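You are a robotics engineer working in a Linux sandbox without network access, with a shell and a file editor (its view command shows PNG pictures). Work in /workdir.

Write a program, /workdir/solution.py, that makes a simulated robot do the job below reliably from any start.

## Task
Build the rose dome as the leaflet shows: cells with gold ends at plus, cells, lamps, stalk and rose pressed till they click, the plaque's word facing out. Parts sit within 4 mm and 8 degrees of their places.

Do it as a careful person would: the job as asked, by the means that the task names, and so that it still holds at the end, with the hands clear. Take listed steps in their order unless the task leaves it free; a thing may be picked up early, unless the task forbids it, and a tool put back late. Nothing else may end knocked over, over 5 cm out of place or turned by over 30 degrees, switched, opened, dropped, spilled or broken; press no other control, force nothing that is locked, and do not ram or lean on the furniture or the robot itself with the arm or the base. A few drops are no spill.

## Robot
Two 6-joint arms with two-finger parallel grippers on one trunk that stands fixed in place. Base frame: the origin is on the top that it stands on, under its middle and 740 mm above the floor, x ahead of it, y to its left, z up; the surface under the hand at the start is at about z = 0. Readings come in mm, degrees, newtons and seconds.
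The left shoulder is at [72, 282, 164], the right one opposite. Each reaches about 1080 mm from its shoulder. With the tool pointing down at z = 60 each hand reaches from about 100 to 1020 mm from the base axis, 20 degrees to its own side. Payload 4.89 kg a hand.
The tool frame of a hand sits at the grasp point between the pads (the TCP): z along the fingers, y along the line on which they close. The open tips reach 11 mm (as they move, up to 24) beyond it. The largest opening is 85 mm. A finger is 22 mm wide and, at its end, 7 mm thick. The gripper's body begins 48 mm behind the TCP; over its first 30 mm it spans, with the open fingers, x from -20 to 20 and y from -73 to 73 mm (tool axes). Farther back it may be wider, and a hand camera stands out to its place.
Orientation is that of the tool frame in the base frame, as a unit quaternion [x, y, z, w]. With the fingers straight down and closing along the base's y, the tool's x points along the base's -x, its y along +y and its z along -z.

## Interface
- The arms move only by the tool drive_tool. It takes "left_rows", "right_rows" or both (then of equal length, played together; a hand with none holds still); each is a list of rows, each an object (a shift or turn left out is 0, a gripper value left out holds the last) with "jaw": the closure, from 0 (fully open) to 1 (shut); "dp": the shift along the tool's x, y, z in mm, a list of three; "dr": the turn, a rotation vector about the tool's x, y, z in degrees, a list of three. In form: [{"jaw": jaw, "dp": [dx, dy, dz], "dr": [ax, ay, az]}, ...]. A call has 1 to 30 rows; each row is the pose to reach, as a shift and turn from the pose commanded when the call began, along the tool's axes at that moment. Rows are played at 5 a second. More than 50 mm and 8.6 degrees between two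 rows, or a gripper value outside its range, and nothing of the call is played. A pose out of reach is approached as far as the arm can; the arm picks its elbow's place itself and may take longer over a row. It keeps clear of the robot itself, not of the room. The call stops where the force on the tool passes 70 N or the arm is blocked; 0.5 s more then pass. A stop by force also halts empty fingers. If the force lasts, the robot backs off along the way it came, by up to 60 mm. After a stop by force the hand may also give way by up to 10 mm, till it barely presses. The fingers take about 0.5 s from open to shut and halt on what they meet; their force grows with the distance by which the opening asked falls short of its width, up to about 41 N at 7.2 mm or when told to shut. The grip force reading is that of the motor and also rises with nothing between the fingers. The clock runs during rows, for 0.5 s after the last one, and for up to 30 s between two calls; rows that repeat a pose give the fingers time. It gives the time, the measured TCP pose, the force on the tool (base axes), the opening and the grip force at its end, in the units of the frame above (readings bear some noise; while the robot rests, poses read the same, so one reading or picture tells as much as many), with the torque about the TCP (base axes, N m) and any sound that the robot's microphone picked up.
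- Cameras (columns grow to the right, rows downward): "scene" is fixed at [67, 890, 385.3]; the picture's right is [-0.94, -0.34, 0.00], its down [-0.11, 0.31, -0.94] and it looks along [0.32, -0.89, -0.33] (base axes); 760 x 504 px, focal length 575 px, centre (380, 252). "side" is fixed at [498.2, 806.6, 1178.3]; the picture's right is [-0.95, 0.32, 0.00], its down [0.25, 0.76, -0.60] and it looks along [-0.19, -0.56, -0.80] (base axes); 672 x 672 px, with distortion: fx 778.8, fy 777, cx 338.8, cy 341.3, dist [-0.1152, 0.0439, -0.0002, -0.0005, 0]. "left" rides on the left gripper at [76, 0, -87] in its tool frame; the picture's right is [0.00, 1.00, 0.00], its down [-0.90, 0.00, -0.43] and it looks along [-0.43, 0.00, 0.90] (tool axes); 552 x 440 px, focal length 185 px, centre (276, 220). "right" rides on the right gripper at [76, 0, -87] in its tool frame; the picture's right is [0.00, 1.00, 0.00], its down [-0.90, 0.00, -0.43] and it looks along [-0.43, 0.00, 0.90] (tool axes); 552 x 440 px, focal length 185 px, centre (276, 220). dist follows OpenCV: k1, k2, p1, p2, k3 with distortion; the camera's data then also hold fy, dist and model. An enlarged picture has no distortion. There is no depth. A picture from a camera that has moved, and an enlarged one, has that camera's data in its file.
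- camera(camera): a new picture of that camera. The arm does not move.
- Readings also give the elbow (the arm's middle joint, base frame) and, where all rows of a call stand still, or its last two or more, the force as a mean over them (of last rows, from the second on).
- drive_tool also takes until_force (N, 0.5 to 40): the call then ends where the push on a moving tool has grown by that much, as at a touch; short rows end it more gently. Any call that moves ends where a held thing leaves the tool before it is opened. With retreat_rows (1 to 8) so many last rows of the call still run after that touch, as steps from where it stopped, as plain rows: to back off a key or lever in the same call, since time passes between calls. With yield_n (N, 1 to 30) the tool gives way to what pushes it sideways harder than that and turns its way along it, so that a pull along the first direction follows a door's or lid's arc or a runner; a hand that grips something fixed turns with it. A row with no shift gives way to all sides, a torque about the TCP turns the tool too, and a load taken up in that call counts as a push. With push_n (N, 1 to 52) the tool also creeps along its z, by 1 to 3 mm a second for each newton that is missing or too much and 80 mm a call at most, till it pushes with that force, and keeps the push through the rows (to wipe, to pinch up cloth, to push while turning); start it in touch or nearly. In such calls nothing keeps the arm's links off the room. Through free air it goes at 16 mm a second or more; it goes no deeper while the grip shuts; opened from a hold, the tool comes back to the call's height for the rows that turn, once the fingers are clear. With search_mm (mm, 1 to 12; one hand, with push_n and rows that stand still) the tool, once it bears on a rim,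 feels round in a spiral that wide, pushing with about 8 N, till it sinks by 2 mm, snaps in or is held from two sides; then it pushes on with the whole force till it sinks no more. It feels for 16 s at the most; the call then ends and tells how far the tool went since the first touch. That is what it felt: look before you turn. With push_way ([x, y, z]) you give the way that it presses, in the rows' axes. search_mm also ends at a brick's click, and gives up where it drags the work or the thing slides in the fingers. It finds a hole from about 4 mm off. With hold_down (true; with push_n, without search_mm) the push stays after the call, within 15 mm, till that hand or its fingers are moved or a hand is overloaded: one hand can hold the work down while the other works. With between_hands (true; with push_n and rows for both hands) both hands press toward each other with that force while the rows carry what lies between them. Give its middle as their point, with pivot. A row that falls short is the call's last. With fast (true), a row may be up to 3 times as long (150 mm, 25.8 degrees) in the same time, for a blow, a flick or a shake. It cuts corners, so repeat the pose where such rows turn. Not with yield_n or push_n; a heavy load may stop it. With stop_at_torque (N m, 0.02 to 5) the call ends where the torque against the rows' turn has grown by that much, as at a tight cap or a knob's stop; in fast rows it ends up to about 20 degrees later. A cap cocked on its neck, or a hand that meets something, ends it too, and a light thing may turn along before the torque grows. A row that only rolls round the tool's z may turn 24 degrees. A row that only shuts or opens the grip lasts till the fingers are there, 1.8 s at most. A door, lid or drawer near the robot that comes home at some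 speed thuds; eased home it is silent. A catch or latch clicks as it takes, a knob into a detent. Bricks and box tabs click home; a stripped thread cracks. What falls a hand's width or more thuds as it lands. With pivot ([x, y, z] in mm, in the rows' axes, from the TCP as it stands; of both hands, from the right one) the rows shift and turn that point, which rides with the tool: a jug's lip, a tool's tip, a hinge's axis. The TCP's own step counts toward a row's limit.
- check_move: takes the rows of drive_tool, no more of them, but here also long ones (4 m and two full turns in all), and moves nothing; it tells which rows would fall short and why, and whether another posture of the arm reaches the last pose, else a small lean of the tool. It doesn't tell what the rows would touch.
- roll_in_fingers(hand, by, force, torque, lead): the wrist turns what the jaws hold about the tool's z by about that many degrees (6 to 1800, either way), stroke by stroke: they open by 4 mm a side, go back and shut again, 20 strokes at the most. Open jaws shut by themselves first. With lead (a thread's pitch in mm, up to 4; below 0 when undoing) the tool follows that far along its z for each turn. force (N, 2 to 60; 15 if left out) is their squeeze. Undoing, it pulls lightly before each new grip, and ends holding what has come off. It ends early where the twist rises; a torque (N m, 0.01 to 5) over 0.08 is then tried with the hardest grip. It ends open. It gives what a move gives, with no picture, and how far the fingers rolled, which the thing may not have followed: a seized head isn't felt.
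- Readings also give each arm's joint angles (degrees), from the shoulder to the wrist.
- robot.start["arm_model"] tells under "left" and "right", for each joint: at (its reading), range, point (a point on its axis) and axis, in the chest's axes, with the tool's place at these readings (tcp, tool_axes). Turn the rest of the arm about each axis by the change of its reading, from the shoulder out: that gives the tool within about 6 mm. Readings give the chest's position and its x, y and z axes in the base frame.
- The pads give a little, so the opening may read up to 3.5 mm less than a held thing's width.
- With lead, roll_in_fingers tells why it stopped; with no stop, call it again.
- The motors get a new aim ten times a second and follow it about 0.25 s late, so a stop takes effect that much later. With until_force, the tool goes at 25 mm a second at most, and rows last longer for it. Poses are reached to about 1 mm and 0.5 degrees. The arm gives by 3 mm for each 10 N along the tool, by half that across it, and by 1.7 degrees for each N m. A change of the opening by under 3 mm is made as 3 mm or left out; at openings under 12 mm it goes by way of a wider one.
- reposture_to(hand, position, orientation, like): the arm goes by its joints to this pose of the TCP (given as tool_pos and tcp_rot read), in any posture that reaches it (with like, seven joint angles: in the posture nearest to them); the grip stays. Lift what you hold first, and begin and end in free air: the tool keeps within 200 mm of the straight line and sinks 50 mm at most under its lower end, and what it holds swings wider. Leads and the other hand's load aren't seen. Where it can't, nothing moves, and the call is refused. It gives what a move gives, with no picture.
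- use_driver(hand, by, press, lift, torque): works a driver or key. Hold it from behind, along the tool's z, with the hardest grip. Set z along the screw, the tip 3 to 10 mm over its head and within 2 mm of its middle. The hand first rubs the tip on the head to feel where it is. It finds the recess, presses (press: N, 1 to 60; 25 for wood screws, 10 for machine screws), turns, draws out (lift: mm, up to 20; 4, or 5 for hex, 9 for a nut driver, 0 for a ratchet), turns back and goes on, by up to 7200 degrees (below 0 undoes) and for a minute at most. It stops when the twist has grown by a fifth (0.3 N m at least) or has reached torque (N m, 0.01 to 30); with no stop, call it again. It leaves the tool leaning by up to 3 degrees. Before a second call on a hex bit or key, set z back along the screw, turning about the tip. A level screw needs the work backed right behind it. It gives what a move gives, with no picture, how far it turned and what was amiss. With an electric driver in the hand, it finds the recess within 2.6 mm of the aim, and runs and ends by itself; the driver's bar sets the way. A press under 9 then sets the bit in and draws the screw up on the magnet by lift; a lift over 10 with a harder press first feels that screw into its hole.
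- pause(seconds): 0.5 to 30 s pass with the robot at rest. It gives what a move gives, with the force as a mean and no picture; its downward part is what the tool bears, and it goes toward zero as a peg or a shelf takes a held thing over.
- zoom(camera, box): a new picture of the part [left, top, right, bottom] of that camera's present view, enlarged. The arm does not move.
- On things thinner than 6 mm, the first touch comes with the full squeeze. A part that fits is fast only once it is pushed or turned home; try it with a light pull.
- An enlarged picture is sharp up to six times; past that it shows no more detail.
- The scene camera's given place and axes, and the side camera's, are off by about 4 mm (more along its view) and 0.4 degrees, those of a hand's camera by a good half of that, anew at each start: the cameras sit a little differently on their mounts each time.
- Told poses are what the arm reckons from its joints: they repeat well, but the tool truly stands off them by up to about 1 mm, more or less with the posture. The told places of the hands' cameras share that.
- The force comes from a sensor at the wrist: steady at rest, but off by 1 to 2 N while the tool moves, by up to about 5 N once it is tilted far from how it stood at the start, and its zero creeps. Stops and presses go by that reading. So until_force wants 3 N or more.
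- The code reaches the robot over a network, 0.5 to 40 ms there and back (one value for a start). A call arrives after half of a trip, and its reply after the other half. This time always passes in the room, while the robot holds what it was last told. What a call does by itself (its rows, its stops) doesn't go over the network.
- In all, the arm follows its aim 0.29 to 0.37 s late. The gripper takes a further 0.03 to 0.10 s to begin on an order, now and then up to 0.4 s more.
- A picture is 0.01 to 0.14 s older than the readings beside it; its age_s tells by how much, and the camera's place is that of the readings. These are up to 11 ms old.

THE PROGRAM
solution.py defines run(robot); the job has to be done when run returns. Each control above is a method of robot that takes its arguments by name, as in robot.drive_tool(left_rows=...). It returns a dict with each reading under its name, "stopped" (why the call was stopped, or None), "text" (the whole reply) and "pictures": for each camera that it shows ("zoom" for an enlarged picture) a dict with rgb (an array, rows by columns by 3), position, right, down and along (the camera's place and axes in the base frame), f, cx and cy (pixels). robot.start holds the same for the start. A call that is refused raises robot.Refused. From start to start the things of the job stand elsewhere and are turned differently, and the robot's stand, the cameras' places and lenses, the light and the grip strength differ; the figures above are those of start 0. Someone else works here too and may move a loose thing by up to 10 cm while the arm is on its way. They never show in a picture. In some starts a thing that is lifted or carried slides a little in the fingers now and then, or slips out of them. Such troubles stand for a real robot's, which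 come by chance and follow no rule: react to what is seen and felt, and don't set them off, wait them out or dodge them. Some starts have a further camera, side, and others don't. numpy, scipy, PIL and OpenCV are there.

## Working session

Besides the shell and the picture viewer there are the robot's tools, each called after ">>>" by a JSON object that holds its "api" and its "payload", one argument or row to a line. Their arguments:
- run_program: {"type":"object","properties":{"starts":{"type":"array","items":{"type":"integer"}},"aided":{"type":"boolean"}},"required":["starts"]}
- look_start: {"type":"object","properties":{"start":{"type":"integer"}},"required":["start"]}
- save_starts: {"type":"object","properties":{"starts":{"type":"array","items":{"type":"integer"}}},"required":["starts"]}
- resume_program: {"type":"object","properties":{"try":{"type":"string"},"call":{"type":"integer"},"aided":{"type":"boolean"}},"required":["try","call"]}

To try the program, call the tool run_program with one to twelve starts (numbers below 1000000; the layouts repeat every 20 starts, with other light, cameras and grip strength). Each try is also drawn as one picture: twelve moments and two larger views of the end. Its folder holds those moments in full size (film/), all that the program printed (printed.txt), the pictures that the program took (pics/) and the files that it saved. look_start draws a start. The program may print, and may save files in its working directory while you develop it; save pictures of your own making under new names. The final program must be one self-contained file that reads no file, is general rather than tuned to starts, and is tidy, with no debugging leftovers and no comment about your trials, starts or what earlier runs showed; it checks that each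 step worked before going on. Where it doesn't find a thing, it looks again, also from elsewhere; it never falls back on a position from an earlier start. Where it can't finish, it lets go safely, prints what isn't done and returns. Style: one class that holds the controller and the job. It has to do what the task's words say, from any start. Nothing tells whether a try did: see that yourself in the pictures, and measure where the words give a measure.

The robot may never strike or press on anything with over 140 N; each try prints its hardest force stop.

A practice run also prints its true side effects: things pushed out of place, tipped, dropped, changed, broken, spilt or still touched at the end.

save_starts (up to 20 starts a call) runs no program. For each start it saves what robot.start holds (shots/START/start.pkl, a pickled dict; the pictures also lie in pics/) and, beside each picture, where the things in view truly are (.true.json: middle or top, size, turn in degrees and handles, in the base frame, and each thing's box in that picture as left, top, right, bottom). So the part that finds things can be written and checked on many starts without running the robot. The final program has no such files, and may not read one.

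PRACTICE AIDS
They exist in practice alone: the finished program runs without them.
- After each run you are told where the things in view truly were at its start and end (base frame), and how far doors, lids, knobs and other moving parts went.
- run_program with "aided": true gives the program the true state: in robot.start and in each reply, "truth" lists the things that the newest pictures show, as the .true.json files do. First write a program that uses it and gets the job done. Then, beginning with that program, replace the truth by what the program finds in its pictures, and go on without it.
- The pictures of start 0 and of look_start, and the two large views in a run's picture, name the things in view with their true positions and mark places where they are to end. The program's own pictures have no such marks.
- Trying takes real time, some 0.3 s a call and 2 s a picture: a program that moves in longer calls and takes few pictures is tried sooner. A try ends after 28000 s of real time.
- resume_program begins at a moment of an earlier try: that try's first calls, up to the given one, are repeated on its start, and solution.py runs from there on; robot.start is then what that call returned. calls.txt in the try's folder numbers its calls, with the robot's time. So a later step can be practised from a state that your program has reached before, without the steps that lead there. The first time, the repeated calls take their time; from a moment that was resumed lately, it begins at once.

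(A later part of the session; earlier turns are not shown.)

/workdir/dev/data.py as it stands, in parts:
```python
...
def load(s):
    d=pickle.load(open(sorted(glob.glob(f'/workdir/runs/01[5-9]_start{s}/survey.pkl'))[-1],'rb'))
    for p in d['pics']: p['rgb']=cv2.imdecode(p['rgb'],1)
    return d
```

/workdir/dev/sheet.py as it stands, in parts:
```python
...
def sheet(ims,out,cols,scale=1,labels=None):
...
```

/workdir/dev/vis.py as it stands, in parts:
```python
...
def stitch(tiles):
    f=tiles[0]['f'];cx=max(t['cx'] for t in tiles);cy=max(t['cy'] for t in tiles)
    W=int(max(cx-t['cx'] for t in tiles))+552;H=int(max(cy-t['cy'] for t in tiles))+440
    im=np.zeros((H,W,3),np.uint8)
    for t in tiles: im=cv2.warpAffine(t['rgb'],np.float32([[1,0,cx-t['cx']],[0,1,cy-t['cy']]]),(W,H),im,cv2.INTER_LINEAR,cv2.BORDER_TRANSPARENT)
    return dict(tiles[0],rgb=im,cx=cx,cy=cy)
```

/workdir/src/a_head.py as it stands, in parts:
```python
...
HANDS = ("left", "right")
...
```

```bash
cd /workdir; cat src/b_vision.py
```

```text
def thinned(poses, count):
    return [poses[int(round(k))] for k in np.linspace(0, len(poses) - 1, min(count, len(poses)) + 1)[1:]]


# ---------------------------------------------------------------- pictures

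def ramp(value, low, high):
    return np.clip((value - low) / (high - low), 0, 1)


# Each colour field rises by about 1 on entering that colour. u = log(R/G), v = log(G/B), b = log(brightness).
FIELDS = {
    "blue": lambda u, v, b: ramp(-u - v, -0.2, 0.55),
    "green": lambda u, v, b: ramp(0.3 * v - u, -0.08, 0.25),
    "brass": lambda u, v, b: ramp(v - np.maximum(0, u - 0.42), 0.25, 0.6) * ramp(u, -0.14, -0.06),
    "red": lambda u, v, b: np.maximum(ramp(u - v, 0.35, 1.0), ramp(b - 0.4 * u, 3.3, 2.7)),
    "walnut": lambda u, v, b: 2.0 * np.clip(u - v, -0.1, 0.3) - 0.7 * b,
    "redwood": lambda u, v, b: ramp(u - v, 0.06, 0.2),
    "white": lambda u, v, b: b - 2.0 * np.clip(u + v, 0.0, 0.5),
    "dark": lambda u, v, b: -1.3 * b,
    "light": lambda u, v, b: 1.3 * b,
}
TABLE_TINT = np.array([1.185, 1.0, 0.78])


def camera_pose(picture):
    return frame(picture["position"], picture["along"], picture["right"])


def white_balance(rgb):
    """Gains that give the wood, which fills most of an overview, its usual tint."""
    pixels = rgb[::5, ::5].reshape(-1, 3) + 1.0
    pixels = pixels[(pixels.max(1) < 245) & (pixels.sum(1) > np.percentile(pixels.sum(1), 25))]
    return TABLE_TINT / np.median(pixels / pixels[:, 1:2], axis=0)


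def make_view(picture, gains, camera, covered=()):
    """A picture as colour coordinates, with its camera's pose and the solids of the hand that hide parts of it."""
    red, green, blue = np.log(cv2.GaussianBlur(picture["rgb"].astype(np.float32), (0, 0), 1.0) * np.float32(gains) + 10).T
    view = SimpleNamespace(colour=((red - green).T, (green - blue).T, ((red + green + blue) / 3).T), fields={},
                           camera=camera, f=picture["f"], centre=np.array([picture["cx"], picture["cy"]]) - 0.5,
                           free=np.ones(red.T.shape, np.uint8))
    for solid in covered:
        cv2.fillConvexPoly(view.free, cv2.convexHull(project(view, solid).astype(np.int32)), 0)
    return view


def field(view, colour):
    if colour not in view.fields:
        view.fields[colour] = np.ascontiguousarray(FIELDS[colour](*view.colour), np.float32)
    return view.fields[colour]


def project(view, points):
    seen = place(inverse(view.camera), points)
    return view.centre + view.f * seen[..., :2] / np.maximum(seen[..., 2:], 1.0)


def sight(view, pixels):
    flat = (np.asarray(pixels, float) - view.centre) / view.f
    return np.concatenate([flat, np.ones_like(flat[..., :1])], -1) @ view.camera[:3, :3].T


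def on_level(view, pixels, height):
    way = sight(view, pixels)
    return place(view.camera) + way * (height - view.camera[2, 3]) / np.minimum(way[..., 2:], -1e-3)


def sample(image, pixels):
    pixels = np.asarray(pixels, np.float32)
    grid = pixels.reshape(-1, pixels.shape[-2], 2)
    return cv2.remap(image, grid, None, cv2.INTER_LINEAR, borderMode=cv2.BORDER_REPLICATE).reshape(pixels.shape[:-1])


def in_sight(view, pixels):
    inside = ((pixels > 2) & (pixels < np.array(view.free.shape[::-1]) - 3)).all(-1)
    return inside & (sample(view.free, pixels) > 0)


# ---------------------------------------------------------------- fitting models to pictures

def contour(kind, pose, view):
    """Points of the model's visible outlines: (shape, point, pixel, outward normal) for each shape."""
    eye = place(inverse(pose), place(view.camera))
    hulls = []
    for shape in kind.shapes:
        pixels = project(view, place(pose, shape.points))
        order = cv2.convexHull(pixels.astype(np.float32), returnPoints=False)[:, 0]
        corners = pixels[order]
        sides = np.roll(corners, -1, 0) - corners
        hulls.append((shape.points[order], corners, sides, unit(sides[:, ::-1] * (1, -1))))
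    for shape, (points, corners, sides, normals) in zip(kind.shapes, hulls):
        if shape.colour is None or (shape.flat and (eye[2] - points[0, 2]) * shape.flat < 0):
            continue
        run = np.concatenate([[0], np.cumsum(length(sides))])
        at = (np.arange(shape.count) + 0.5) * run[-1] / shape.count
        side = np.minimum(np.searchsorted(run, at, "right") - 1, len(sides) - 1)
        share = ((at - run[side]) / np.maximum(length(sides[side]), 1e-6))[:, None]
        local = points[side] * (1 - share) + np.roll(points, -1, 0)[side] * share
        pixels = project(view, place(pose, local))
        shown = in_sight(view, pixels)
        for other, (_, rim, _, outward) in zip(kind.shapes, hulls):
            if other is not shape and not other.flat:
                inside = (pixels @ outward.T - (rim * outward).sum(1)).max(1) < 1.5
                nearer = (eye[2] - local[:, 2]) * (other.points[:, 2].mean() - local[:, 2]) > 0
                shown &= ~(inside & (nearer | (other.colour == shape.colour and not shape.flat)))
        if shown.any():
            yield shape, place(pose, local[shown]), pixels[shown], normals[side][shown]


def edges(kind, pose, view, span):
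    """Looks for the model's edges within the span. Rows: point, normal of the edge's plane, gap, weight, found."""
    rows = [np.zeros((0, 9))]
    for shape, points, pixels, normals in contour(kind, pose, view):
        size = place(inverse(view.camera), points)[:, 2] / view.f
        half = int(np.clip(span / size.mean(), 4, 18)) + 3
        step = max(1.0, span / size.mean() / 18)
        offsets = np.arange(-half, half + 1) * step
        profile = shape.sign * sample(field(view, shape.colour), pixels[:, None] + offsets[:, None] * normals[:, None])
        fall = (profile[:, :-4] + profile[:, 1:-3] - profile[:, 3:-1] - profile[:, 4:]) / 2
        best = 1 + np.argmax(fall[:, 1:-1] * np.exp(-0.5 * (offsets[3:-3] / offsets[-3]) ** 2), axis=1)
        before, peak, after = (fall[np.arange(len(best)), best + k] for k in (-1, 0, 1))
        fine = np.clip((after - before) / np.maximum(2 * (2 * peak - before - after), 1e-6), -1, 1)
        found = pixels + (offsets[2:-2][best] + fine * step)[:, None] * normals
        plane = unit(np.cross(sight(view, found + normals[:, ::-1] * (-1, 1)), sight(view, found)))
        gap = -((points - place(view.camera)) * plane).sum(1)
        strength = ramp(peak, 0.06, 0.3) * (peak >= np.maximum(before, after))
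        noise = np.hypot(shape.slack, size)
        rows.append(np.column_stack([points, plane, gap, 1 / noise, strength]))
    return np.vstack(rows)


def fit(kind, seed, views, spread, spans=(8, 5, 3, 2, 1.2), mount=None):
    """Fits the model's pose to the views. spread: how far each of the six coordinates may stray from the seed.

    With mount (the like for the camera), the cameras' common error is fitted too and the views are corrected.
    Returns the pose, the share of the outline that the pictures bear out, and the cameras' correction.
    """
    pose, correction, rows = seed, np.eye(4), np.zeros((0, 9))
    stiffness = 1 / np.square(np.concatenate([spread, mount or ()]))
    moved = np.zeros(len(stiffness))
    for span in spans:
        middle = place(pose, kind.middle)
        matches = [edges(kind, pose, view, span) for view in views]
        rows = np.vstack(matches)
        if len(rows) < 12:
            return pose, 0.0, correction
        point, plane, gap, weight, strength = rows[:, :3], rows[:, 3:6], rows[:, 6], rows[:, 7], rows[:, 8]
        slopes = np.hstack([plane, np.radians(np.cross(point - middle, plane))])
        if mount:
            slopes = np.hstack([slopes, np.vstack([
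                -np.hstack([m[:, 3:6] @ v.camera[:3, :3],
                            np.radians(np.cross(m[:, :3] - place(v.camera), m[:, 3:6])) @ v.camera[:3, :3]])
                for m, v in zip(matches, views)])])
        change = np.zeros(len(moved))
        for scale in span * np.array([0.8, 0.5, 0.3, 0.2, 0.15]):
            miss = (gap - slopes @ change) / np.hypot(scale, 1 / weight)
            trust = 0.2 * strength * weight ** 2 / (1 + miss ** 2) ** 2
            change = np.linalg.solve(slopes.T * trust @ slopes + np.diag(stiffness), slopes.T * trust @ gap - stiffness * moved)
        moved += change
        pose = shift(middle + change[:3]) @ turn(change[3:6]) @ shift(-middle) @ pose
        if mount:
            nudge = shift(change[6:9]) @ turn(change[9:])
            correction = correction @ nudge
            for view in views:
                view.camera = view.camera @ nudge
        rows[:, 6] -= slopes @ change
    return pose, float(np.mean(rows[:, 8] * np.exp(-0.125 * (rows[:, 6] * rows[:, 7]) ** 2))), correction


def blobs(kind, view):
    """Outlines of the patches that stand out in the part's colour."""
    size = view.camera[2, 3] / view.f
    box = lambda mm: np.ones((int(mm / size) | 1,) * 2, np.uint8)
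    mask = cv2.morphologyEx(field(view, kind.colour), cv2.MORPH_TOPHAT, box(kind.breadth)) > kind.contrast
    mask = cv2.morphologyEx(mask.astype(np.uint8) & view.free, cv2.MORPH_CLOSE, box(3))
    return [outline for outline in cv2.findContours(mask, cv2.RETR_EXTERNAL, cv2.CHAIN_APPROX_NONE)[0] if len(outline) > 12]


def overlap(kind, pose, view, outline):
    """How well the pieces that give the part its colour cover the outlined patch."""
    model, seen = np.zeros((2,) + view.free.shape, np.uint8)
    for index in kind.marked:
        hull = cv2.convexHull(np.round(project(view, place(pose, kind.shapes[index].points))).astype(np.int32))
        cv2.fillConvexPoly(model, hull, 1)
    cv2.drawContours(seen, [outline], 0, 1, -1)
    return np.count_nonzero(model & seen) / max(np.count_nonzero((model | seen) & view.free), 1)


def seeds(kind, view, outline):
    """The poses at rest in which the part could make the outlined patch."""
    moments = cv2.moments(outline)
    if moments["m00"] < 8:
        return
    pixel = np.array([moments["m10"], moments["m01"]]) / moments["m00"]
    for attitude, height, yaws in kind.rests:
        spot = on_level(view, pixel, height + BOARD / 2)
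        way = sight(view, pixel)
        area = moments["m00"] * (length(spot - place(view.camera)) / view.f) ** 2 / length(way) ** 3
        if kind.area[0] < area < kind.area[1]:
            flat = on_level(view, outline[:, 0], spot[2])[:, :2]
            long = bearing(np.linalg.eigh(np.cov(flat.T))[1][:, 1])
            for yaw in yaws:
                yield shift(spot) @ turn(Z, long + yaw) @ attitude @ shift(-np.array(kind.spot))


def detect(kind, views, allowed):
    """The parts of this kind that the views show, the surest first, as (score, pose)."""
    found = []
    for outline in blobs(kind, views[0]):
        spread = kind.spread if len(views) > 1 else np.minimum(kind.spread, (20, 20, 3, 6, 6, 40))
        rate = lambda result: (result[1] * overlap(kind, result[0], views[0], outline) ** 0.5, result[0])
        rough = [rate(fit(kind, seed, views, spread, (12, 8, 4)))
                 for seed in seeds(kind, views[0], outline) if allowed(place(seed, kind.spot))]
        rough.sort(key=lambda entry: -entry[0])
        fine = [rate(fit(kind, pose, views, spread, (4, 3, 2, 1.2))) for _, pose in rough[:3]]
        found += [max(fine, key=lambda entry: entry[0])] if fine else []
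    return sorted(found, key=lambda entry: -entry[0])


# ---------------------------------------------------------------- the parts

def lathe(*profile, at=(0, 0)):
    """Points on circles given as (radius, height)."""
    around = np.linspace(0, 2 * np.pi, 60, endpoint=False)
    return np.vstack([np.column_stack([at[0] + r * np.cos(around), at[1] + r * np.sin(around), np.full(60, z)])
                      for r, z in profile])


def cuboid(xs, ys, zs):
    return np.array(list(itertools.product(xs, ys, zs)), float)


def solid(colour, points, count=40, slack=0.25):
    """A convex piece of a part. slack: how far its true outline may stray from the model's."""
    return SimpleNamespace(colour=colour, points=points, count=count, slack=slack, sign=1, flat=0)


def patch(colour, points, count=20, sign=1, faces=1, slack=0.25):
    """A level patch that is seen from above (faces=1) or below; with sign=-1 it is a gap in that colour."""
    return SimpleNamespace(colour=colour, points=points, count=count, slack=slack, sign=sign, flat=faces)
```

```bash
cd /workdir; cat src/b_parts.py
```

```text
def leaf(way):
    along = np.array([6.5, 11, 17, 24, 32, 40, 49.3])
    half = np.array([2.2, 7.6, 11.5, 13.5, 12.6, 8.8, 0])
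    rise = np.array([2.9, 4.8, 7.3, 9.5, 9.8, 10, 8.4])
    return np.vstack([np.column_stack([way * along, side * half, rise]) for side in (1, -1)])


def kind_of(name, shapes, **traits):
    """A kind of part, in a frame whose z is its axis and points up once it is fitted.

    colour, contrast, breadth, area, marked, spot: the patch that it makes in a picture, the shapes that make it and
    their middle. rests: how it may lie (attitude, height of the spot, yaws to the patch's long axis).
    hull: upright cylinders (x, y, radius, bottom, top) that hold it.
    """
    usual = dict(contrast=0.5, marked=(0,), spread=(20, 20, 8, 20, 20, 40), round=True)
    kind = SimpleNamespace(name=name, shapes=shapes, **{**usual, **traits})
    kind.middle = kind.spot
    kind.skin = np.vstack([shape.points[::3] if len(shape.points) > 20 else shape.points for shape in shapes])
    return kind


BOARD = 8
SOCKETS = (-36, 0, 36)
UPRIGHT, LYING = np.eye(4), turn(Y, 90)
EITHER_WAY, ANY_WAY = (0, 180), range(0, 360, 45)

BASE = kind_of("base", [
    solid("walnut", lathe((69.6, 0), (69.6, 27), (66.8, 30)), 90),
    solid("walnut", cuboid((-31.7, 31.7), (-96.6, -60), (0, 16)), 50),
    patch("dark", cuboid((-25.8, 25.8), (-87.35, -84.6), (16,)), 24),
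    *[patch("dark", lathe((2.75 if x == 0 else 2.2, 30), at=(x, 0)), 14) for x in SOCKETS],
    *[patch("light", cuboid((26 * x, 29 * x), (21.5 * y, 34.5 * y), (20.1,)), 10) for x in (1, -1) for y in (1, -1)]],
    colour="redwood", breadth=190, area=(9000, 24000), marked=(0, 1), spot=(0, -8, 18), round=False,
    rests=[(UPRIGHT, 14, range(0, 360, 15))], spread=(20, 20, 0.5, 0.1, 0.1, 30),
    hull=[(0, 0, 70, 0, 30), (-16, -81, 22, 0, 16), (16, -81, 22, 0, 16)])
CELL = kind_of("cell", [
    solid("blue", lathe((6.95, -25), (6.95, 10.75)), 60),
    solid("brass", lathe((6.95, 10.75), (6.95, 23.6)), 30)],
    colour="blue", breadth=40, area=(120, 750), spot=(0, 0, -7),
    rests=[(LYING, 7, EITHER_WAY)], hull=[(0, 0, 7, -25, 25)])
DECK = kind_of("deck", [
    solid("green", lathe((52.55, 0.8), (52.55, 3.9)), 90),
    solid("green", lathe((15, 3.9), (15, 18))),
    patch("green", lathe((8.45, 18.2)), 20, sign=-1),
    *[patch("green", lathe((8.7, 3.9), at=(x, 0)), 24, sign=-1) for x in (-35.9, 35.9)]],
    colour="green", breadth=150, area=(4500, 11000), spot=(0, 0, 4), round=False,
    rests=[(UPRIGHT, 6, range(0, 180, 15))], hull=[(0, 0, 53, 0, 4), (0, 0, 15, 4, 18)])
LAMP = kind_of("lamp", [
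    solid("white", lathe((7, 9.9), (7, 24)), 44),
    solid("white", lathe((0.9, 0.2), (1.7, 1.7), (1.7, 9.9)), 16, 0.4),
    solid("brass", lathe((5, 24), (4.7, 27), (1.8, 29)), 24)],
    colour="white", contrast=0.4, breadth=26, area=(70, 400), spot=(0, 0, 16.5),
    rests=[(LYING, 7, ANY_WAY)], hull=[(0, 0, 2, 0, 10), (0, 0, 7, 10, 24), (0, 0, 5, 24, 29)])
STALK = kind_of("stalk", [
    solid("green", lathe((6.4, 10.8), (6.4, 35)), 44),
    solid("green", lathe((2.4, 35), (2.4, 72.7), (1, 75.7)), 50)],
    colour="green", breadth=40, area=(80, 800), marked=(0, 1), spot=(0, 0, 34),
    rests=[(UPRIGHT, 40, (0,)), (LYING, 6, EITHER_WAY)], hull=[(0, 0, 6.5, 10, 35), (0, 0, 2.5, 0, 76)])
COLLAR = kind_of("collar", [
    solid("green", lathe((6.6, 0), (6.6, 16.2)), 40),
    *[solid("green", leaf(way), 36, 0.5) for way in (1, -1)],
    patch("dark", lathe((2.7, 16.2)), 20)],
    colour="green", breadth=60, area=(450, 2300), marked=(0, 1, 2), spot=(0, 0, 8), round=False,
    rests=[(UPRIGHT, 8, (0,)), (turn(X, 55), 8, EITHER_WAY), (turn(X, 125), 8, EITHER_WAY), (turn(X, 180), 8, (0,)),
           (turn(Y, 15), 8, EITHER_WAY)],
    hull=[(0, 0, 6.5, 0, 16), *[(x, 0, r, 4, 11) for x, r in ((-38, 11), (-22, 13.5), (22, 13.5), (38, 11))]])
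ROSE = kind_of("rose", [
    solid("red", lathe((10, 12), (15.7, 19), (20.7, 28), (23.4, 38), (23.7, 45), (20.9, 51)), 60, 1.2),
    solid("green", lathe((8.3, 0), (8.3, 11)), 50)],
    colour="red", breadth=90, area=(1000, 2600), spot=(0, 0, 35),
    rests=[(UPRIGHT, 35, (0,)), (turn(Y, 65), 24, ANY_WAY)], hull=[(0, 0, 8.5, 0, 12), (0, 0, 25, 12, 53)])
PLAQUE = kind_of("plaque", [
    solid("brass", cuboid((-24.85, 24.85), (-1.05, 1.05), (0.3, 27.9)), 90),
    solid(None, cuboid((-19, 19), (-7, 7), (0, 10)))],
    colour="brass", contrast=0.4, breadth=60, area=(50, 1600), spot=(0, 0, 19), round=False,
    rests=[(UPRIGHT, 23, (0,)), (turn(X, 90), 1, (0,))], hull=[(x, 0, 6, 0, 28) for x in range(-20, 21, 8)])
DOME = kind_of("dome", [
    solid("brass", lathe((10.7, 142.7), (10.7, 156.9), (5, 160)), 40, 0.4),
    solid("brass", lathe((59.3, 1.7), (59.3, 9.3)), 100)],
    colour="brass", contrast=0.4, breadth=60, area=(150, 800), spot=(0, 0, 151),
    rests=[(UPRIGHT, 153, (0,))], hull=[(0, 0, 60, 0, 125), (0, 0, 45, 125, 143), (0, 0, 11, 143, 160)])
KINDS = (BASE, CELL, DECK, LAMP, STALK, COLLAR, ROSE, PLAQUE, DOME)

GRIPPER = np.array([(0, y, -63, 22) for y in (-52, -20, 20, 52)] + [(0, 0, -105, 44), (45, 0, -100, 22), (80, 0, -98, 26)], float)
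LEAFLET_WIDTH, LEAFLET_HEIGHT, LEAFLET_DEPTH, LEAFLET_SLOPE = 420, 265, 200, 54
```

```bash
cd /workdir; cat src/c_motion.py
```

```text
class Trouble(Exception):
    """A step did not work out."""


class RoseDomeBuilder:
    """The controller of the two arms and the job that they do."""

    def __init__(self, robot):
        self.robot = robot
        self.reply = robot.start
        self.arm = {hand: self.arm_geometry(hand) for hand in HANDS}
        self.aim = {hand: self.measured(hand) for hand in HANDS}
        self.opening = {hand: self.reply[hand + "_width"] for hand in HANDS}
        self.mount = {hand: inverse(self.aim[hand]) @ camera_pose(robot.start["pictures"][hand]) for hand in HANDS}
        self.mount_error = {hand: np.eye(4) for hand in HANDS}
        self.clicks = 0
        self.leaflet = None
        self.things = {}
        self.held = {hand: None for hand in HANDS}

    # ------------------------------------------------------------ arm geometry

    def arm_geometry(self, hand):
        model = self.robot.start["arm_model"][hand]
        point, axis = np.array(model["point"]), np.array(model["axis"])
        across = axis[1]
        span = lambda a, b: length(np.cross(point[b] - point[a], across))
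        return SimpleNamespace(
            foot=point[0] + self.robot.start["chest position"],
            offset=(point[5] - point[0]) @ across,
            upper=span(1, 3), fore=span(3, 4),
            wrist=abs((point[6] - point[5]) @ axis[5]),
            tool=abs((np.array(model["tcp"]) - point[5]) @ axis[6]),
            roll_limit=model["range"][6][1] - 4)

    def wrist_axes(self, hand, point, along):
        """Wrist centre, the axis that shoulder and elbow turn about, and the axis of the fifth joint."""
        arm = self.arm[hand]
        centre = point - arm.tool * along
        out = (centre - arm.foot)[:2]
        swing = np.degrees(np.arcsin(np.clip(arm.offset / length(out), -1, 1)))
        across = heading(bearing(out) - swing + 90)
        return centre, across, unit(np.cross(along, across))

    def roll_of(self, hand, pose):
        fifth = self.wrist_axes(hand, pose[:3, 3], pose[:3, 2])[2]
        return np.degrees(np.arctan2(-fifth @ pose[:3, 1], -fifth @ pose[:3, 0]))

    def rolled(self, hand, point, along, roll):
        return frame(point, along, -self.wrist_axes(hand, point, along)[2]) @ turn(Z, -roll)

    def arm_spheres(self, hand, pose):
        """Spheres that cover the arm behind the fingers, or None where the arm can't take the pose."""
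        arm = self.arm[hand]
        centre, across, fifth = self.wrist_axes(hand, pose[:3, 3], pose[:3, 2])
        knuckle = centre - arm.wrist * fifth
        wrist = knuckle - arm.offset * across
        span = wrist - arm.foot
        far = length(span)
        if (not 150 < far < arm.upper + arm.fore - 8 or span @ np.cross(across, Z) < 60
                or abs(across @ pose[:3, 2]) > 0.93 or abs(self.roll_of(hand, pose)) > arm.roll_limit):
            return None
        ahead = (arm.upper ** 2 - arm.fore ** 2 + far ** 2) / (2 * far)
        elbow = arm.foot + unit(span) * ahead + unit(np.cross(span, across)) * np.sqrt(arm.upper ** 2 - ahead ** 2)
        links = [np.linspace(a, b, n) for a, b, n in (
            (elbow, wrist, 8), (wrist, knuckle, 3), (knuckle, centre, 3), (centre, place(pose, -150 * Z), 3))]
        links = np.column_stack([np.vstack(links), np.full(17, 58.0)])
        return np.vstack([links, np.column_stack([place(pose, GRIPPER[:, :3]), GRIPPER[:, 3]])])

    def clearance(self, spheres, ignore=()):
        """Least gap between the spheres and the table, the leaflet and the things that are known."""
        point, radius = spheres[:, :3], spheres[:, 3]
        gaps = [point[:, 2]]
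        if self.leaflet is not None:
            depth, along, up = place(inverse(self.leaflet), point).T
            slope = np.radians(LEAFLET_SLOPE)
            gaps.append(np.maximum.reduce([up * np.cos(slope) - depth * np.sin(slope),
                                           abs(along) - LEAFLET_WIDTH / 2, up - LEAFLET_HEIGHT]))
            gaps.append(LEAFLET_DEPTH - depth)
        for name, thing in self.things.items():
            if name not in ignore and thing.pose is not None:
                local = place(inverse(thing.pose), point)
                for x, y, reach, low, high in thing.kind.hull:
                    out = length(local[:, :2] - (x, y)) - reach
                    over = np.maximum(low - local[:, 2], local[:, 2] - high)
                    gaps.append(np.where((out > 0) & (over > 0), np.hypot(out, over), np.maximum(out, over)))
        return (np.array(gaps) - radius).min()

    def arm_clear(self, hand, pose, margin=4.0):
        spheres = self.arm_spheres(hand, pose)
        return spheres is not None and self.clearance(spheres) > margin

    def hand_spheres(self, hand, pose):
        """Spheres round the finger tips and what they hold."""
        half = self.opening[hand] / 2 + 6
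        spheres = [np.append(place(pose, (0, y, z)), 14) for y in (-half, half) for z in (-10, 12)]
        if self.held[hand] is not None:
            part = pose @ self.held[hand].grip
            spheres += [np.append(place(part, s[:3]), s[3]) for s in self.held[hand].kind.spheres]
        return np.array(spheres)

    # ------------------------------------------------------------ motion

    def measured(self, hand):
        pose = shift(self.reply[hand + "_tool_pos"])
        pose[:3, :3] = Rotation.from_quat(self.reply[hand + "_tcp_rot"]).as_matrix()
        return pose

    def rows(self, hand, poses):
        back = inverse(self.aim[hand])
        return [{"dp": move.tolist(), "dr": spin.tolist()} for move, spin in (twist(back @ pose) for pose in poses)]

    def reachable(self, hand, poses):
        text = self.robot.check_move(**{hand + "_rows": self.rows(hand, poses)})["text"]
        return "every row is in reach" in text

    def drive(self, hand, poses, opening=None, **options):
        """Plays the poses; returns why the hand stopped early, or None."""
        for first in range(0, len(poses), 22):
            chunk = poses[first:first + 22]
            rows = self.rows(hand, chunk)
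            if opening is not None:
                self.opening[hand] = opening
                rows = [dict(row, jaw=float(np.clip(1 - opening / 85, 0, 1))) for row in rows]
            self.reply = self.robot.drive_tool(**{hand + "_rows": rows}, **options)
            self.clicks += "snap" in str(self.reply.get("heard", ""))
            stop = self.reply["stopped"] or ("out of reach" if "out of reach" in self.reply["text"] else None)
            if stop and "lies on the row" in stop:
                start, way = self.aim[hand], place(chunk[-1]) - place(self.aim[hand])
                self.aim[hand] = shift(unit(way) * ((place(self.measured(hand)) - place(start)) @ unit(way))) @ start
            else:
                self.aim[hand] = self.measured(hand) if stop or "push_n" in options else chunk[-1]
            if stop:
                return stop
        return None

    def move(self, hand, goal, step=25.0, rest=1, **options):
        return self.drive(hand, between(self.aim[hand], goal, step) + [goal] * rest, **options)

    def set_opening(self, hand, opening):
        self.drive(hand, [self.aim[hand]] * 3, opening=opening)

    def crossing(self, hand, start, goal):
        """Poses that swing round the arm's foot and keep the last joint inside its range."""
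        foot = self.arm[hand].foot * (1, 1, 0)
        ends = np.array([[length((place(pose) - foot)[:2]), bearing(place(pose) - foot), pose[2, 3],
                          self.roll_of(hand, pose), *pose[:3, 2]] for pose in (start, goal)])

        def pose_at(share):
            radius, swing, height, roll, *along = ends[0] + share * (ends[1] - ends[0])
            return self.rolled(hand, foot + radius * heading(swing) + height * Z, unit(along), roll)

        knots = [pose_at(share) for share in np.linspace(0, 1, 9)]
        legs = [twist(inverse(a) @ b) for a, b in zip(knots, knots[1:])]
        count = int(np.ceil(8 * max(max(length(move) / 38, length(spin) / 7) for move, spin in legs) + 1e-6))
        return [pose_at(k / count) for k in range(1, count + 1)]

    def routes(self, hand, start, goal):
        """Ways through free air, the lowest first: up, across and down."""
        low, high = sorted((start[2, 3], goal[2, 3]))
        heights = [(start[2, 3], goal[2, 3])] + [(max(h, start[2, 3]), max(h, goal[2, 3]))
                                                 for h in np.arange(low + 35, max(high, 400) + 35, 35)]
        for first, last in heights:
            up, over = shift((first - start[2, 3]) * Z) @ start, shift((last - goal[2, 3]) * Z) @ goal
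            across = self.crossing(hand, up, over)
            inner = [pose for pose in across if min(length((place(pose) - place(end))[:2]) for end in (start, goal)) > 8]
            if all(self.arm_clear(hand, pose, 12) and self.clearance(self.hand_spheres(hand, pose)) > 8 for pose in inner):
                yield between(start, up)[:int(first > start[2, 3]) * 99] + across + between(over, goal)

    def travel(self, hand, goal, opening=None):
        """Goes to the goal through free air; tells whether there was a way."""
        if not self.arm_clear(hand, goal):
            return False
        for route in itertools.islice(self.routes(hand, self.aim[hand], goal), 0, 6, 2):
            if self.reachable(hand, thinned(route, 24)):
                stop = self.drive(hand, route + [goal] * 2, opening=opening)
                if stop:
                    raise Trouble("the %s hand stopped on its way: %s" % (hand, stop))
                return True
        return False

    def park(self, hand):
        goal = tool_down((340, 340 * SIDE[hand], 600))
        if length(place(self.aim[hand]) - place(goal)) > 5:
            self.travel(hand, goal)
```

```bash
cd /workdir; cat dev/x_collect.py; echo ------; cat dev/data.py; echo ------; cat dev/vis.py; echo -----; cat dev/sheet.py; echo ----; cat /tmp/t1.py
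```

```text
def view_pose(b,hand,point,distance,elevation,azimuth):
    pose=tool_down((0,0,0),azimuth,max(0,72-elevation))
    sight=np.cos(np.radians(elevation))*heading(azimuth)-np.sin(np.radians(elevation))*Z
    return shift(point-distance*sight-place(pose@b.mount[hand]))@pose

def run(robot):
    import pickle
    b=RoseDomeBuilder(robot)
    out=dict(start={k:v for k,v in robot.start.items() if k!='pictures'},pics=[],truth={})
    for t in robot.start['truth']:
        if 'leaflet' in t['name'] or 'board' in t['name']: out['truth'][(t['name'],0)]=t
    def snap(h,box,tag,**kw):
        rep=robot.zoom(camera=h,box=box)
        p=dict(rep['pictures']['zoom'],hand=h,tag=tag,tool=b.aim[h],box=box,**kw)
        p['rgb']=cv2.imencode('.png',p['rgb'])[1]
        out['pics'].append(p)
        for t in rep.get('truth',[]): out['truth'][(t['name'],tuple(np.round(np.array(t['centre'])/60)) if 'cell' in t['name'] or 'lamp' in t['name'] else 0)]=t
    def close(h,P,size,tag,**kw):
        c=place(inverse(b.aim[h]@b.mount[h]),P); u,v=276+185*c[0]/c[2],220+185*c[1]/c[2]; w=max(36.7,185*size/c[2]/2)
        snap(h,[int(max(0,u-w*1.25)),int(max(0,v-w)),int(min(552,u+w*1.25)),int(min(440,v+w))],tag,P=P,**kw)
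    for h in HANDS: b.travel(h,tool_down((380,270*SIDE[h],430)),opening=85)
    for h in HANDS:
        snap(h,[0,0,552,440],'full')
        for x in (121,261):
            for y in (15,125):
                snap(h,[x,y,x+170,y+135],'tile')
    T=list(out['truth'].values())
    L=([t for t in T if 'leaflet' in t['name']]+[dict(centre=[585,0,0],yaw=-90)])[0]
    b.leaflet=shift(np.array(L['centre'])*(1,1,0))@turn(Z,L['yaw']+90)@shift(-96,0,0)
    for i,t in enumerate(T):
        if 'board' in t['name'] or 'leaflet' in t['name']: continue
        b.things[i]=SimpleNamespace(pose=shift(np.array(t['centre'])*(1,1,0)),kind=SimpleNamespace(hull=[(0,0,max(t['size'][:2])/2,0,t['foot_top_z'][1])]))
    for h,names in (('left',['base','cell','lamp','deck']),('right',['base','stalk','collar','rose head','plaque','clear'])):
        b.park('right' if h=='left' else 'left')
        for n in names:
            for i,t in enumerate(T):
                if n not in t['name'] or 'board' in t['name']: continue
                P=np.array(t['centre']); size=max(t['size'])*1.3+15; dist=max(180,size*1.15)+(60 if n=='clear' else 0)
                used=[]
                for el in ((90,90,60,60) if n=='base' else (90,50,50)):
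                    az0=bearing(P-b.arm[h].foot)+(90 if n=='base' else 0)
                    for d in (0,30,-30,60,-60,90,-90,120,-120,150,-150,180):
                        az=az0+d
                        if any(e==el and abs(wrap(az-a))<(140 if n=='base' or n=='plaque' else 70) for e,a in used): continue
                        g=view_pose(b,h,P,dist,el,az)
                        if b.arm_clear(h,g,12) and b.clearance(b.hand_spheres(h,g))>10 and b.travel(h,g):
                            used.append((el,az)); close(h,P,size,n,thing=t,el=el,az=az); break
                    else: print('no view',h,n,el,P)
    pickle.dump(out,open('survey.pkl','wb'))
------
import pickle,glob,cv2,numpy as np,sys
sys.path.insert(0,'/workdir/dev')
from sheet import sheet
def starts(): return sorted({int(f.split('start')[1].split('/')[0]) for f in glob.glob('/workdir/runs/01[5-9]_start*/survey.pkl')})
def load(s):
    d=pickle.load(open(sorted(glob.glob(f'/workdir/runs/01[5-9]_start{s}/survey.pkl'))[-1],'rb'))
    for p in d['pics']: p['rgb']=cv2.imdecode(p['rgb'],1)
    return d
------
import sys;sys.path.insert(0,'/workdir/dev')
from data import *
exec(''.join(open('/workdir/src/'+f).read() for f in ('a_head.py','b_vision.py','b_parts.py')))
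np.set_printoptions(precision=2,suppress=True,linewidth=200)
KINDS={'base':BASE,'cell':CELL,'lamp':LAMP,'deck':DECK,'stalk':STALK,'collar':COLLAR,'rose head':ROSE,'plaque':PLAQUE,'clear':DOME}
def true_pose(tag,t):
    c=np.array(t['centre']);T=shift(c)@turn(Z,t['yaw'])
    if tag=='base': return T@shift(0,13.5,-15)
    if tag=='cell': return T@turn(Y,90)
    if tag=='lamp': return T@turn(X,90)@shift(0,0,-14.5)
    return T@shift(0,0,-t['size'][2]/2)
def gains(d,h): return white_balance(np.hstack([p['rgb'] for p in d['pics'] if p['tag']=='tile' and p['hand']==h]))
def groups(d,tag,h=None):
    G={}
    for p in d['pics']:
        if p['tag']==tag and h in (None,p['hand']): G.setdefault(tuple(p['P']),[]).append(p)
    return list(G.values())
def views(pics,g,corr=np.eye(4)):
    V=[make_view(p,g,camera_pose(p)@corr) for p in pics]
    for v,p in zip(V,pics): v.rgb=p['rgb']
    return V
def overlay(kind,pose,v,col=(255,0,255),im=None):
    im=v.rgb.copy() if im is None else im
    for sh,pt,px,n in contour(kind,pose,v):
        for q in px: cv2.circle(im,tuple(np.round(q*8).astype(int)),9,col,-1,cv2.LINE_AA,3)
    return im
MOUNT=(1.6,1.6,3.2,.25,.25,.25)
def calib(d,h):
    pics=groups(d,'base',h)[0];V=views(pics,gains(d,h))
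    T=true_pose('base',pics[0]['thing'])
    pose,s,c=fit(BASE,T,V,(20,20,.5,.1,.1,20),(8,5,3,2,1.5,1.2,1.2),MOUNT)
    return pose,s,c,V,T
def err(pose,T,kind):
    return np.r_[place(pose,kind.middle)-place(T,kind.middle),angle_between(pose[:3,2],T[:3,2]),wrap(bearing(pose[:3,0])-bearing(T[:3,0]))]

def cal(s,d=None):
    import os
    f=f'/tmp/cal{s}.pkl'
    if not os.path.exists(f):
        d=d or load(s);pickle.dump({h:(calib(d,h)[2],gains(d,h)) for h in HANDS},open(f,'wb'))
    return pickle.load(open(f,'rb'))
def items_for(tag,ss=None,keep=lambda t:True):
    out=[]
    for s in ss or starts():
        d=load(s);C=cal(s,d)
        for pics in groups(d,tag):
            if not keep(pics[0]['thing']) or (s==28 and tag=='clear'): continue
            c,g=C[pics[0]['hand']];T=true_pose(tag,pics[0]['thing'])
            out.append(dict(V=views(pics,g,c),T=T,pose=T,s=s,t=pics[0]['thing']))
    return out
def stitch(tiles):
    f=tiles[0]['f'];cx=max(t['cx'] for t in tiles);cy=max(t['cy'] for t in tiles)
    W=int(max(cx-t['cx'] for t in tiles))+552;H=int(max(cy-t['cy'] for t in tiles))+440
    im=np.zeros((H,W,3),np.uint8)
    for t in tiles: im=cv2.warpAffine(t['rgb'],np.float32([[1,0,cx-t['cx']],[0,1,cy-t['cy']]]),(W,H),im,cv2.INTER_LINEAR,cv2.BORDER_TRANSPARENT)
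    return dict(tiles[0],rgb=im,cx=cx,cy=cy)
-----
import numpy as np,cv2
def sheet(ims,out,cols,scale=1,labels=None):
    ims=[cv2.resize(np.ascontiguousarray(i if i.ndim==3 else np.dstack([i]*3)).astype(np.uint8),None,fx=scale,fy=scale,interpolation=cv2.INTER_AREA) for i in ims]
    h=max(i.shape[0] for i in ims);w=max(i.shape[1] for i in ims)
    o=np.zeros((h*((len(ims)+cols-1)//cols),w*cols,3),np.uint8)
    for k,i in enumerate(ims):
        if labels: cv2.putText(i,str(labels[k]),(3,13),0,.45,(0,0,0),3);cv2.putText(i,str(labels[k]),(3,13),0,.45,(255,255,0),1)
        o[k//cols*h:k//cols*h+i.shape[0],k%cols*w:k%cols*w+i.shape[1]]=i
    cv2.imwrite(out,o[...,::-1])
----
import sys;sys.path.insert(0,'/workdir/dev')
from vis import *
import time
tags=sys.argv[1:] or list(KINDS)
R={t:dict(good=[],bad=[],miss=[],t=0) for t in tags}
for s in starts():
    d=load(s);C=cal(s,d)
    L=[t for t in d['truth'].values() if 'leaflet' in t['name']];x0=L[0]['centre'][0]-96 if L else 490;yl=L[0]['centre'][1] if L else 0
    for h in HANDS:
        v=views([stitch([p for p in d['pics'] if p['tag']=='tile' and p['hand']==h])],C[h][1])[0]
        for tag in tags:
            K=KINDS[tag];t0=time.time()
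            found=detect(K,[v],lambda p:p[0]<x0 or abs(p[1]-yl)>230);R[tag]['t']+=time.time()-t0
            T=[true_pose(tag,t) for t in d['truth'].values() if tag in t['name'] and 'board' not in t['name']]
            for P in T:
                m=[(sc,p) for sc,p in found if length(place(p,K.spot)-place(P,K.spot))<12]
                own=(h=='left')==(tag in('base','cell','lamp','deck'))
                if m and own: R[tag]['good'].append((round(m[0][0],2),s,round(float(angle_between(m[0][1][:3,2],P[:3,2])))))
                elif own: R[tag]['miss'].append((s,np.round(place(P)).tolist()))
            for sc,p in found:
                if all(length(place(p,K.spot)-place(P,K.spot))>=12 for P in T): R[tag]['bad'].append((round(sc,2),s,h[0],np.round(place(p,K.spot)).astype(int).tolist()))
for t,r in R.items(): print(t,'%.2fs'%(r['t']/40),'\n  worst',sorted(r['good'])[:5],'median',sorted(r['good'])[len(r['good'])//2][0],'tilt',sorted(r['good'],key=lambda x:-x[2])[:3],'\n  false',sorted(r['bad'])[::-1][:4],'\n  miss',r['miss'])
```

View /workdir/start0/pics/000_side.png

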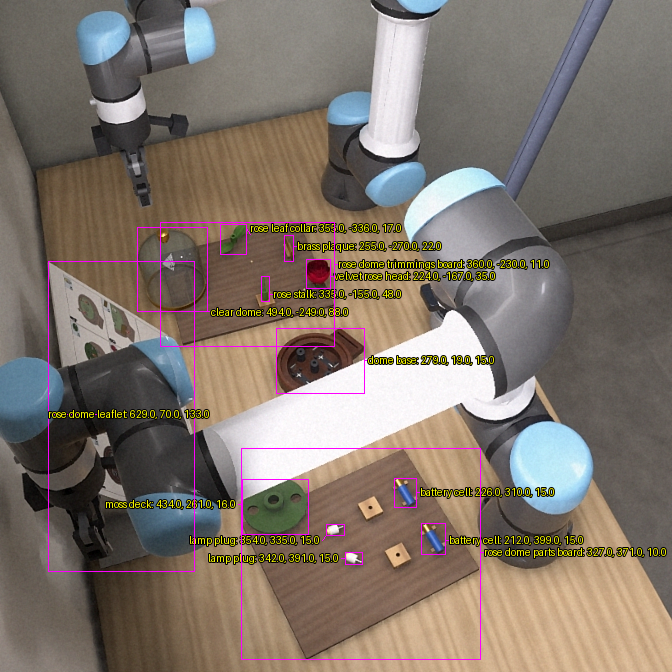

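View /workdir/start0/pics/000_scene.png

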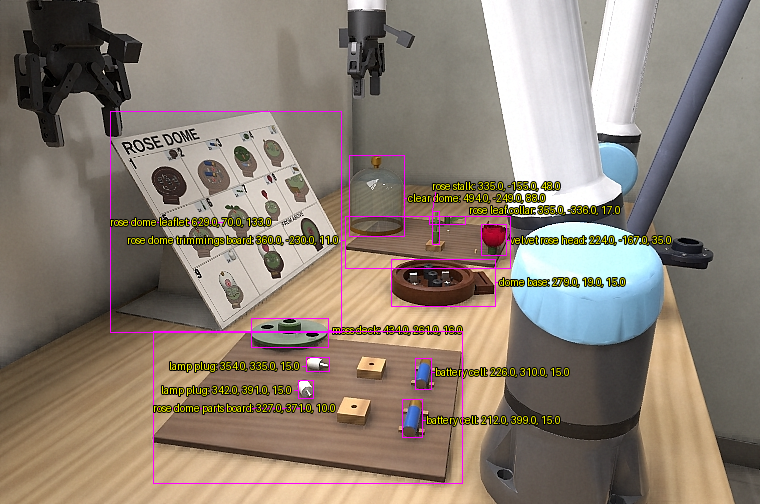

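```bash
cd /workdir; cat > /tmp/v1.py <<'EOF'
import sys;sys.path.insert(0,'/workdir/dev')
from vis import *
ims=[];labs=[]
for s in (24,26,33,37):
    d=load(s)
    for h in HANDS:
        ims.append([p for p in d['pics'] if p['tag']=='full' and p['hand']==h][0]['rgb']);labs.append((s,h))
sheet(ims,'/tmp/a.png',4,0.8,labs)
ims=[];labs=[]
for s in (26,37):
    d=load(s)
    for h in HANDS:
        ims.append(stitch([p for p in d['pics'] if p['tag']=='tile' and p['hand']==h])['rgb']);labs.append((s,h))
sheet(ims,'/tmp/b.png',2,0.8,labs)
print(d['pics'][1].keys(), d['pics'][1]['f'])
for k,t in d['truth'].items(): print(t)
EOF
python3 /tmp/v1.py; ls runs/009_start7 runs/010_start7 runs/011_start7 runs/012_start7; cat dev/x_survey.py | head -50; ls /tmp/*.py
```

```text
dict_keys(['position', 'right', 'down', 'along', 'f', 'cx', 'cy', 'age_s', 'rgb', 'hand', 'tag', 'tool', 'box']) 600.7
{'name': 'rose dome leaflet', 'centre': [637.0, 19.0, 133.0], 'size': [420.0, 193.0, 265.0], 'yaw': -90.0, 'tilt': 0, 'foot_top_z': [0.0, 265.0]}
{'name': 'rose dome parts board', 'centre': [350.0, 354.0, 10.0], 'size': [240.0, 300.0, 20.0], 'yaw': -97.0, 'tilt': 0, 'foot_top_z': [0.0, 20.0]}
{'name': 'rose dome trimmings board', 'centre': [360.0, -230.0, 11.0], 'size': [240.0, 300.0, 21.0], 'yaw': -90.0, 'tilt': 0, 'foot_top_z': [0.0, 21.0]}
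{'name': 'dome base', 'centre': [320.0, 58.0, 15.0], 'size': [140.0, 167.0, 30.0], 'yaw': 37.0, 'tilt': 0, 'foot_top_z': [0.0, 30.0]}
{'name': 'moss deck', 'centre': [388.0, 254.0, 17.0], 'size': [104.0, 106.0, 18.0], 'yaw': 95.0, 'tilt': 0, 'foot_top_z': [8.0, 26.0]}
{'name': 'rose leaf collar', 'centre': [317.0, -357.0, 15.0], 'size': [96.0, 26.0, 17.0], 'yaw': 105.0, 'tilt': 18, 'foot_top_z': [-9.0, 38.0]}
{'name': 'brass plaque', 'centre': [255.0, -270.0, 22.0], 'size': [50.0, 2.0, 28.0], 'yaw': -90.0, 'tilt': 0, 'foot_top_z': [8.0, 36.0]}
{'name': 'clear dome', 'centre': [457.0, -247.0, 88.0], 'size': [118.0, 118.0, 160.0], 'yaw': 85.0, 'tilt': 0, 'foot_top_z': [8.0, 168.0]}
{'name': 'battery cell', 'centre': [248.0, 412.0, 15.0], 'size': [50.0, 14.0, 14.0], 'yaw': -97.0, 'tilt': 11, 'foot_top_z': [7.0, 23.0]}
{'name': 'battery cell', 'centre': [237.0, 323.0, 15.0], 'size': [50.0, 14.0, 14.0], 'yaw': -97.0, 'tilt': 11, 'foot_top_z': [7.0, 23.0]}
{'name': 'lamp plug', 'centre': [390.0, 361.0, 15.0], 'size': [14.0, 14.0, 29.0], 'yaw': -122.0, 'tilt': 90, 'foot_top_z': [8.0, 22.0]}
{'name': 'lamp plug', 'centre': [281.0, 405.0, 15.0], 'size': [14.0, 14.0, 29.0], 'yaw': -129.0, 'tilt': 90, 'foot_top_z': [8.0, 22.0]}
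{'name': 'rose stalk', 'centre': [335.0, -155.0, 48.0], 'size': [13.0, 13.0, 76.0], 'yaw': -90.0, 'tilt': 0, 'foot_top_z': [10.0, 86.0]}
{'name': 'velvet rose head', 'centre': [166.0, -188.0, 27.0], 'size': [50.0, 49.0, 53.0], 'yaw': 20.0, 'tilt': 0, 'foot_top_z': [0.0, 53.0]}
runs/009_start7:
c0_above.pkl
c0_end.pkl
c0_held.pkl
c0_rel.pkl
c0_touch.pkl
c0_touch_r.pkl
c1_above.pkl
c1_end.pkl
c1_held.pkl
c1_rel.pkl
c1_touch.pkl
c1_touch_r.pkl
calls.txt
film
film.png
pics
printed.txt
solution.py

runs/010_start7:
a_deck_held.pkl
b_deck_above.pkl
c_deck_placed.pkl
calls.txt
d0_0lamp_pre.pkl
d0_1lamp_held.pkl
d0_2lamp_above.pkl
d0_3lamp_above_r.pkl
d0_4lamp_in_r.pkl
film
film.png
pics
printed.txt
solution.py

runs/011_start7:
calls.txt
d0_0lamp_grip.pkl
d0_1lamp_held.pkl
d0_2lamp_above.pkl
d0_3lamp_above_r.pkl
d0_4lamp_in_r.pkl
d0_5lamp_in_r.pkl
film
film.png
pics
printed.txt
solution.py

runs/012_start7:
a_stalk.pkl
b_stalk_above.pkl
c_collar.pkl
calls.txt
d_collar_above.pkl
e_collar_on.pkl
f_rose.pkl
film
film.png
g_rose_above.pkl
h_rose_on.pkl
i_plaque.pkl
j_plaque_above.pkl
k_plaque_in.pkl
l_knob.pkl
m_dome.pkl
n_dome_above.pkl
o_dome_on.pkl
pics
printed.txt
solution.py

def run(robot):
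    import pickle
    b=RoseDomeBuilder(robot)
    out=dict(start={k:v for k,v in robot.start.items() if k!='pictures'},pics=[],truth={})
    def snap(h,box,tag):
        rep=robot.zoom(camera=h,box=box)
        out['pics'].append(dict(rep['pictures']['zoom'],hand=h,tag=tag,tool=b.aim[h],box=box))
        for t in rep.get('truth',[]): out['truth'][(t['name'],tuple(t['centre']))]=t
    for h in HANDS:
        ok=b.travel(h,tool_down((350,260*SIDE[h],430)),opening=85)
        print(h,ok,b.reply[h+'_joint angles'],round(b.roll_of(h,b.aim[h]),1),b.reply[h+'_elbow'],np.round(b.arm_spheres(h,b.aim[h])[0]))
    for h in HANDS:
        snap(h,[0,0,552,440],'full')
        for x in (136,266):
            for y in (0,110,200):
                snap(h,[x,y,x+150,y+120],'tile')
    pickle.dump(out,open('survey.pkl','wb'))
/tmp/col.py
/tmp/d1.py
/tmp/d2.py
/tmp/d3.py
/tmp/t1.py
/tmp/v1.py
```

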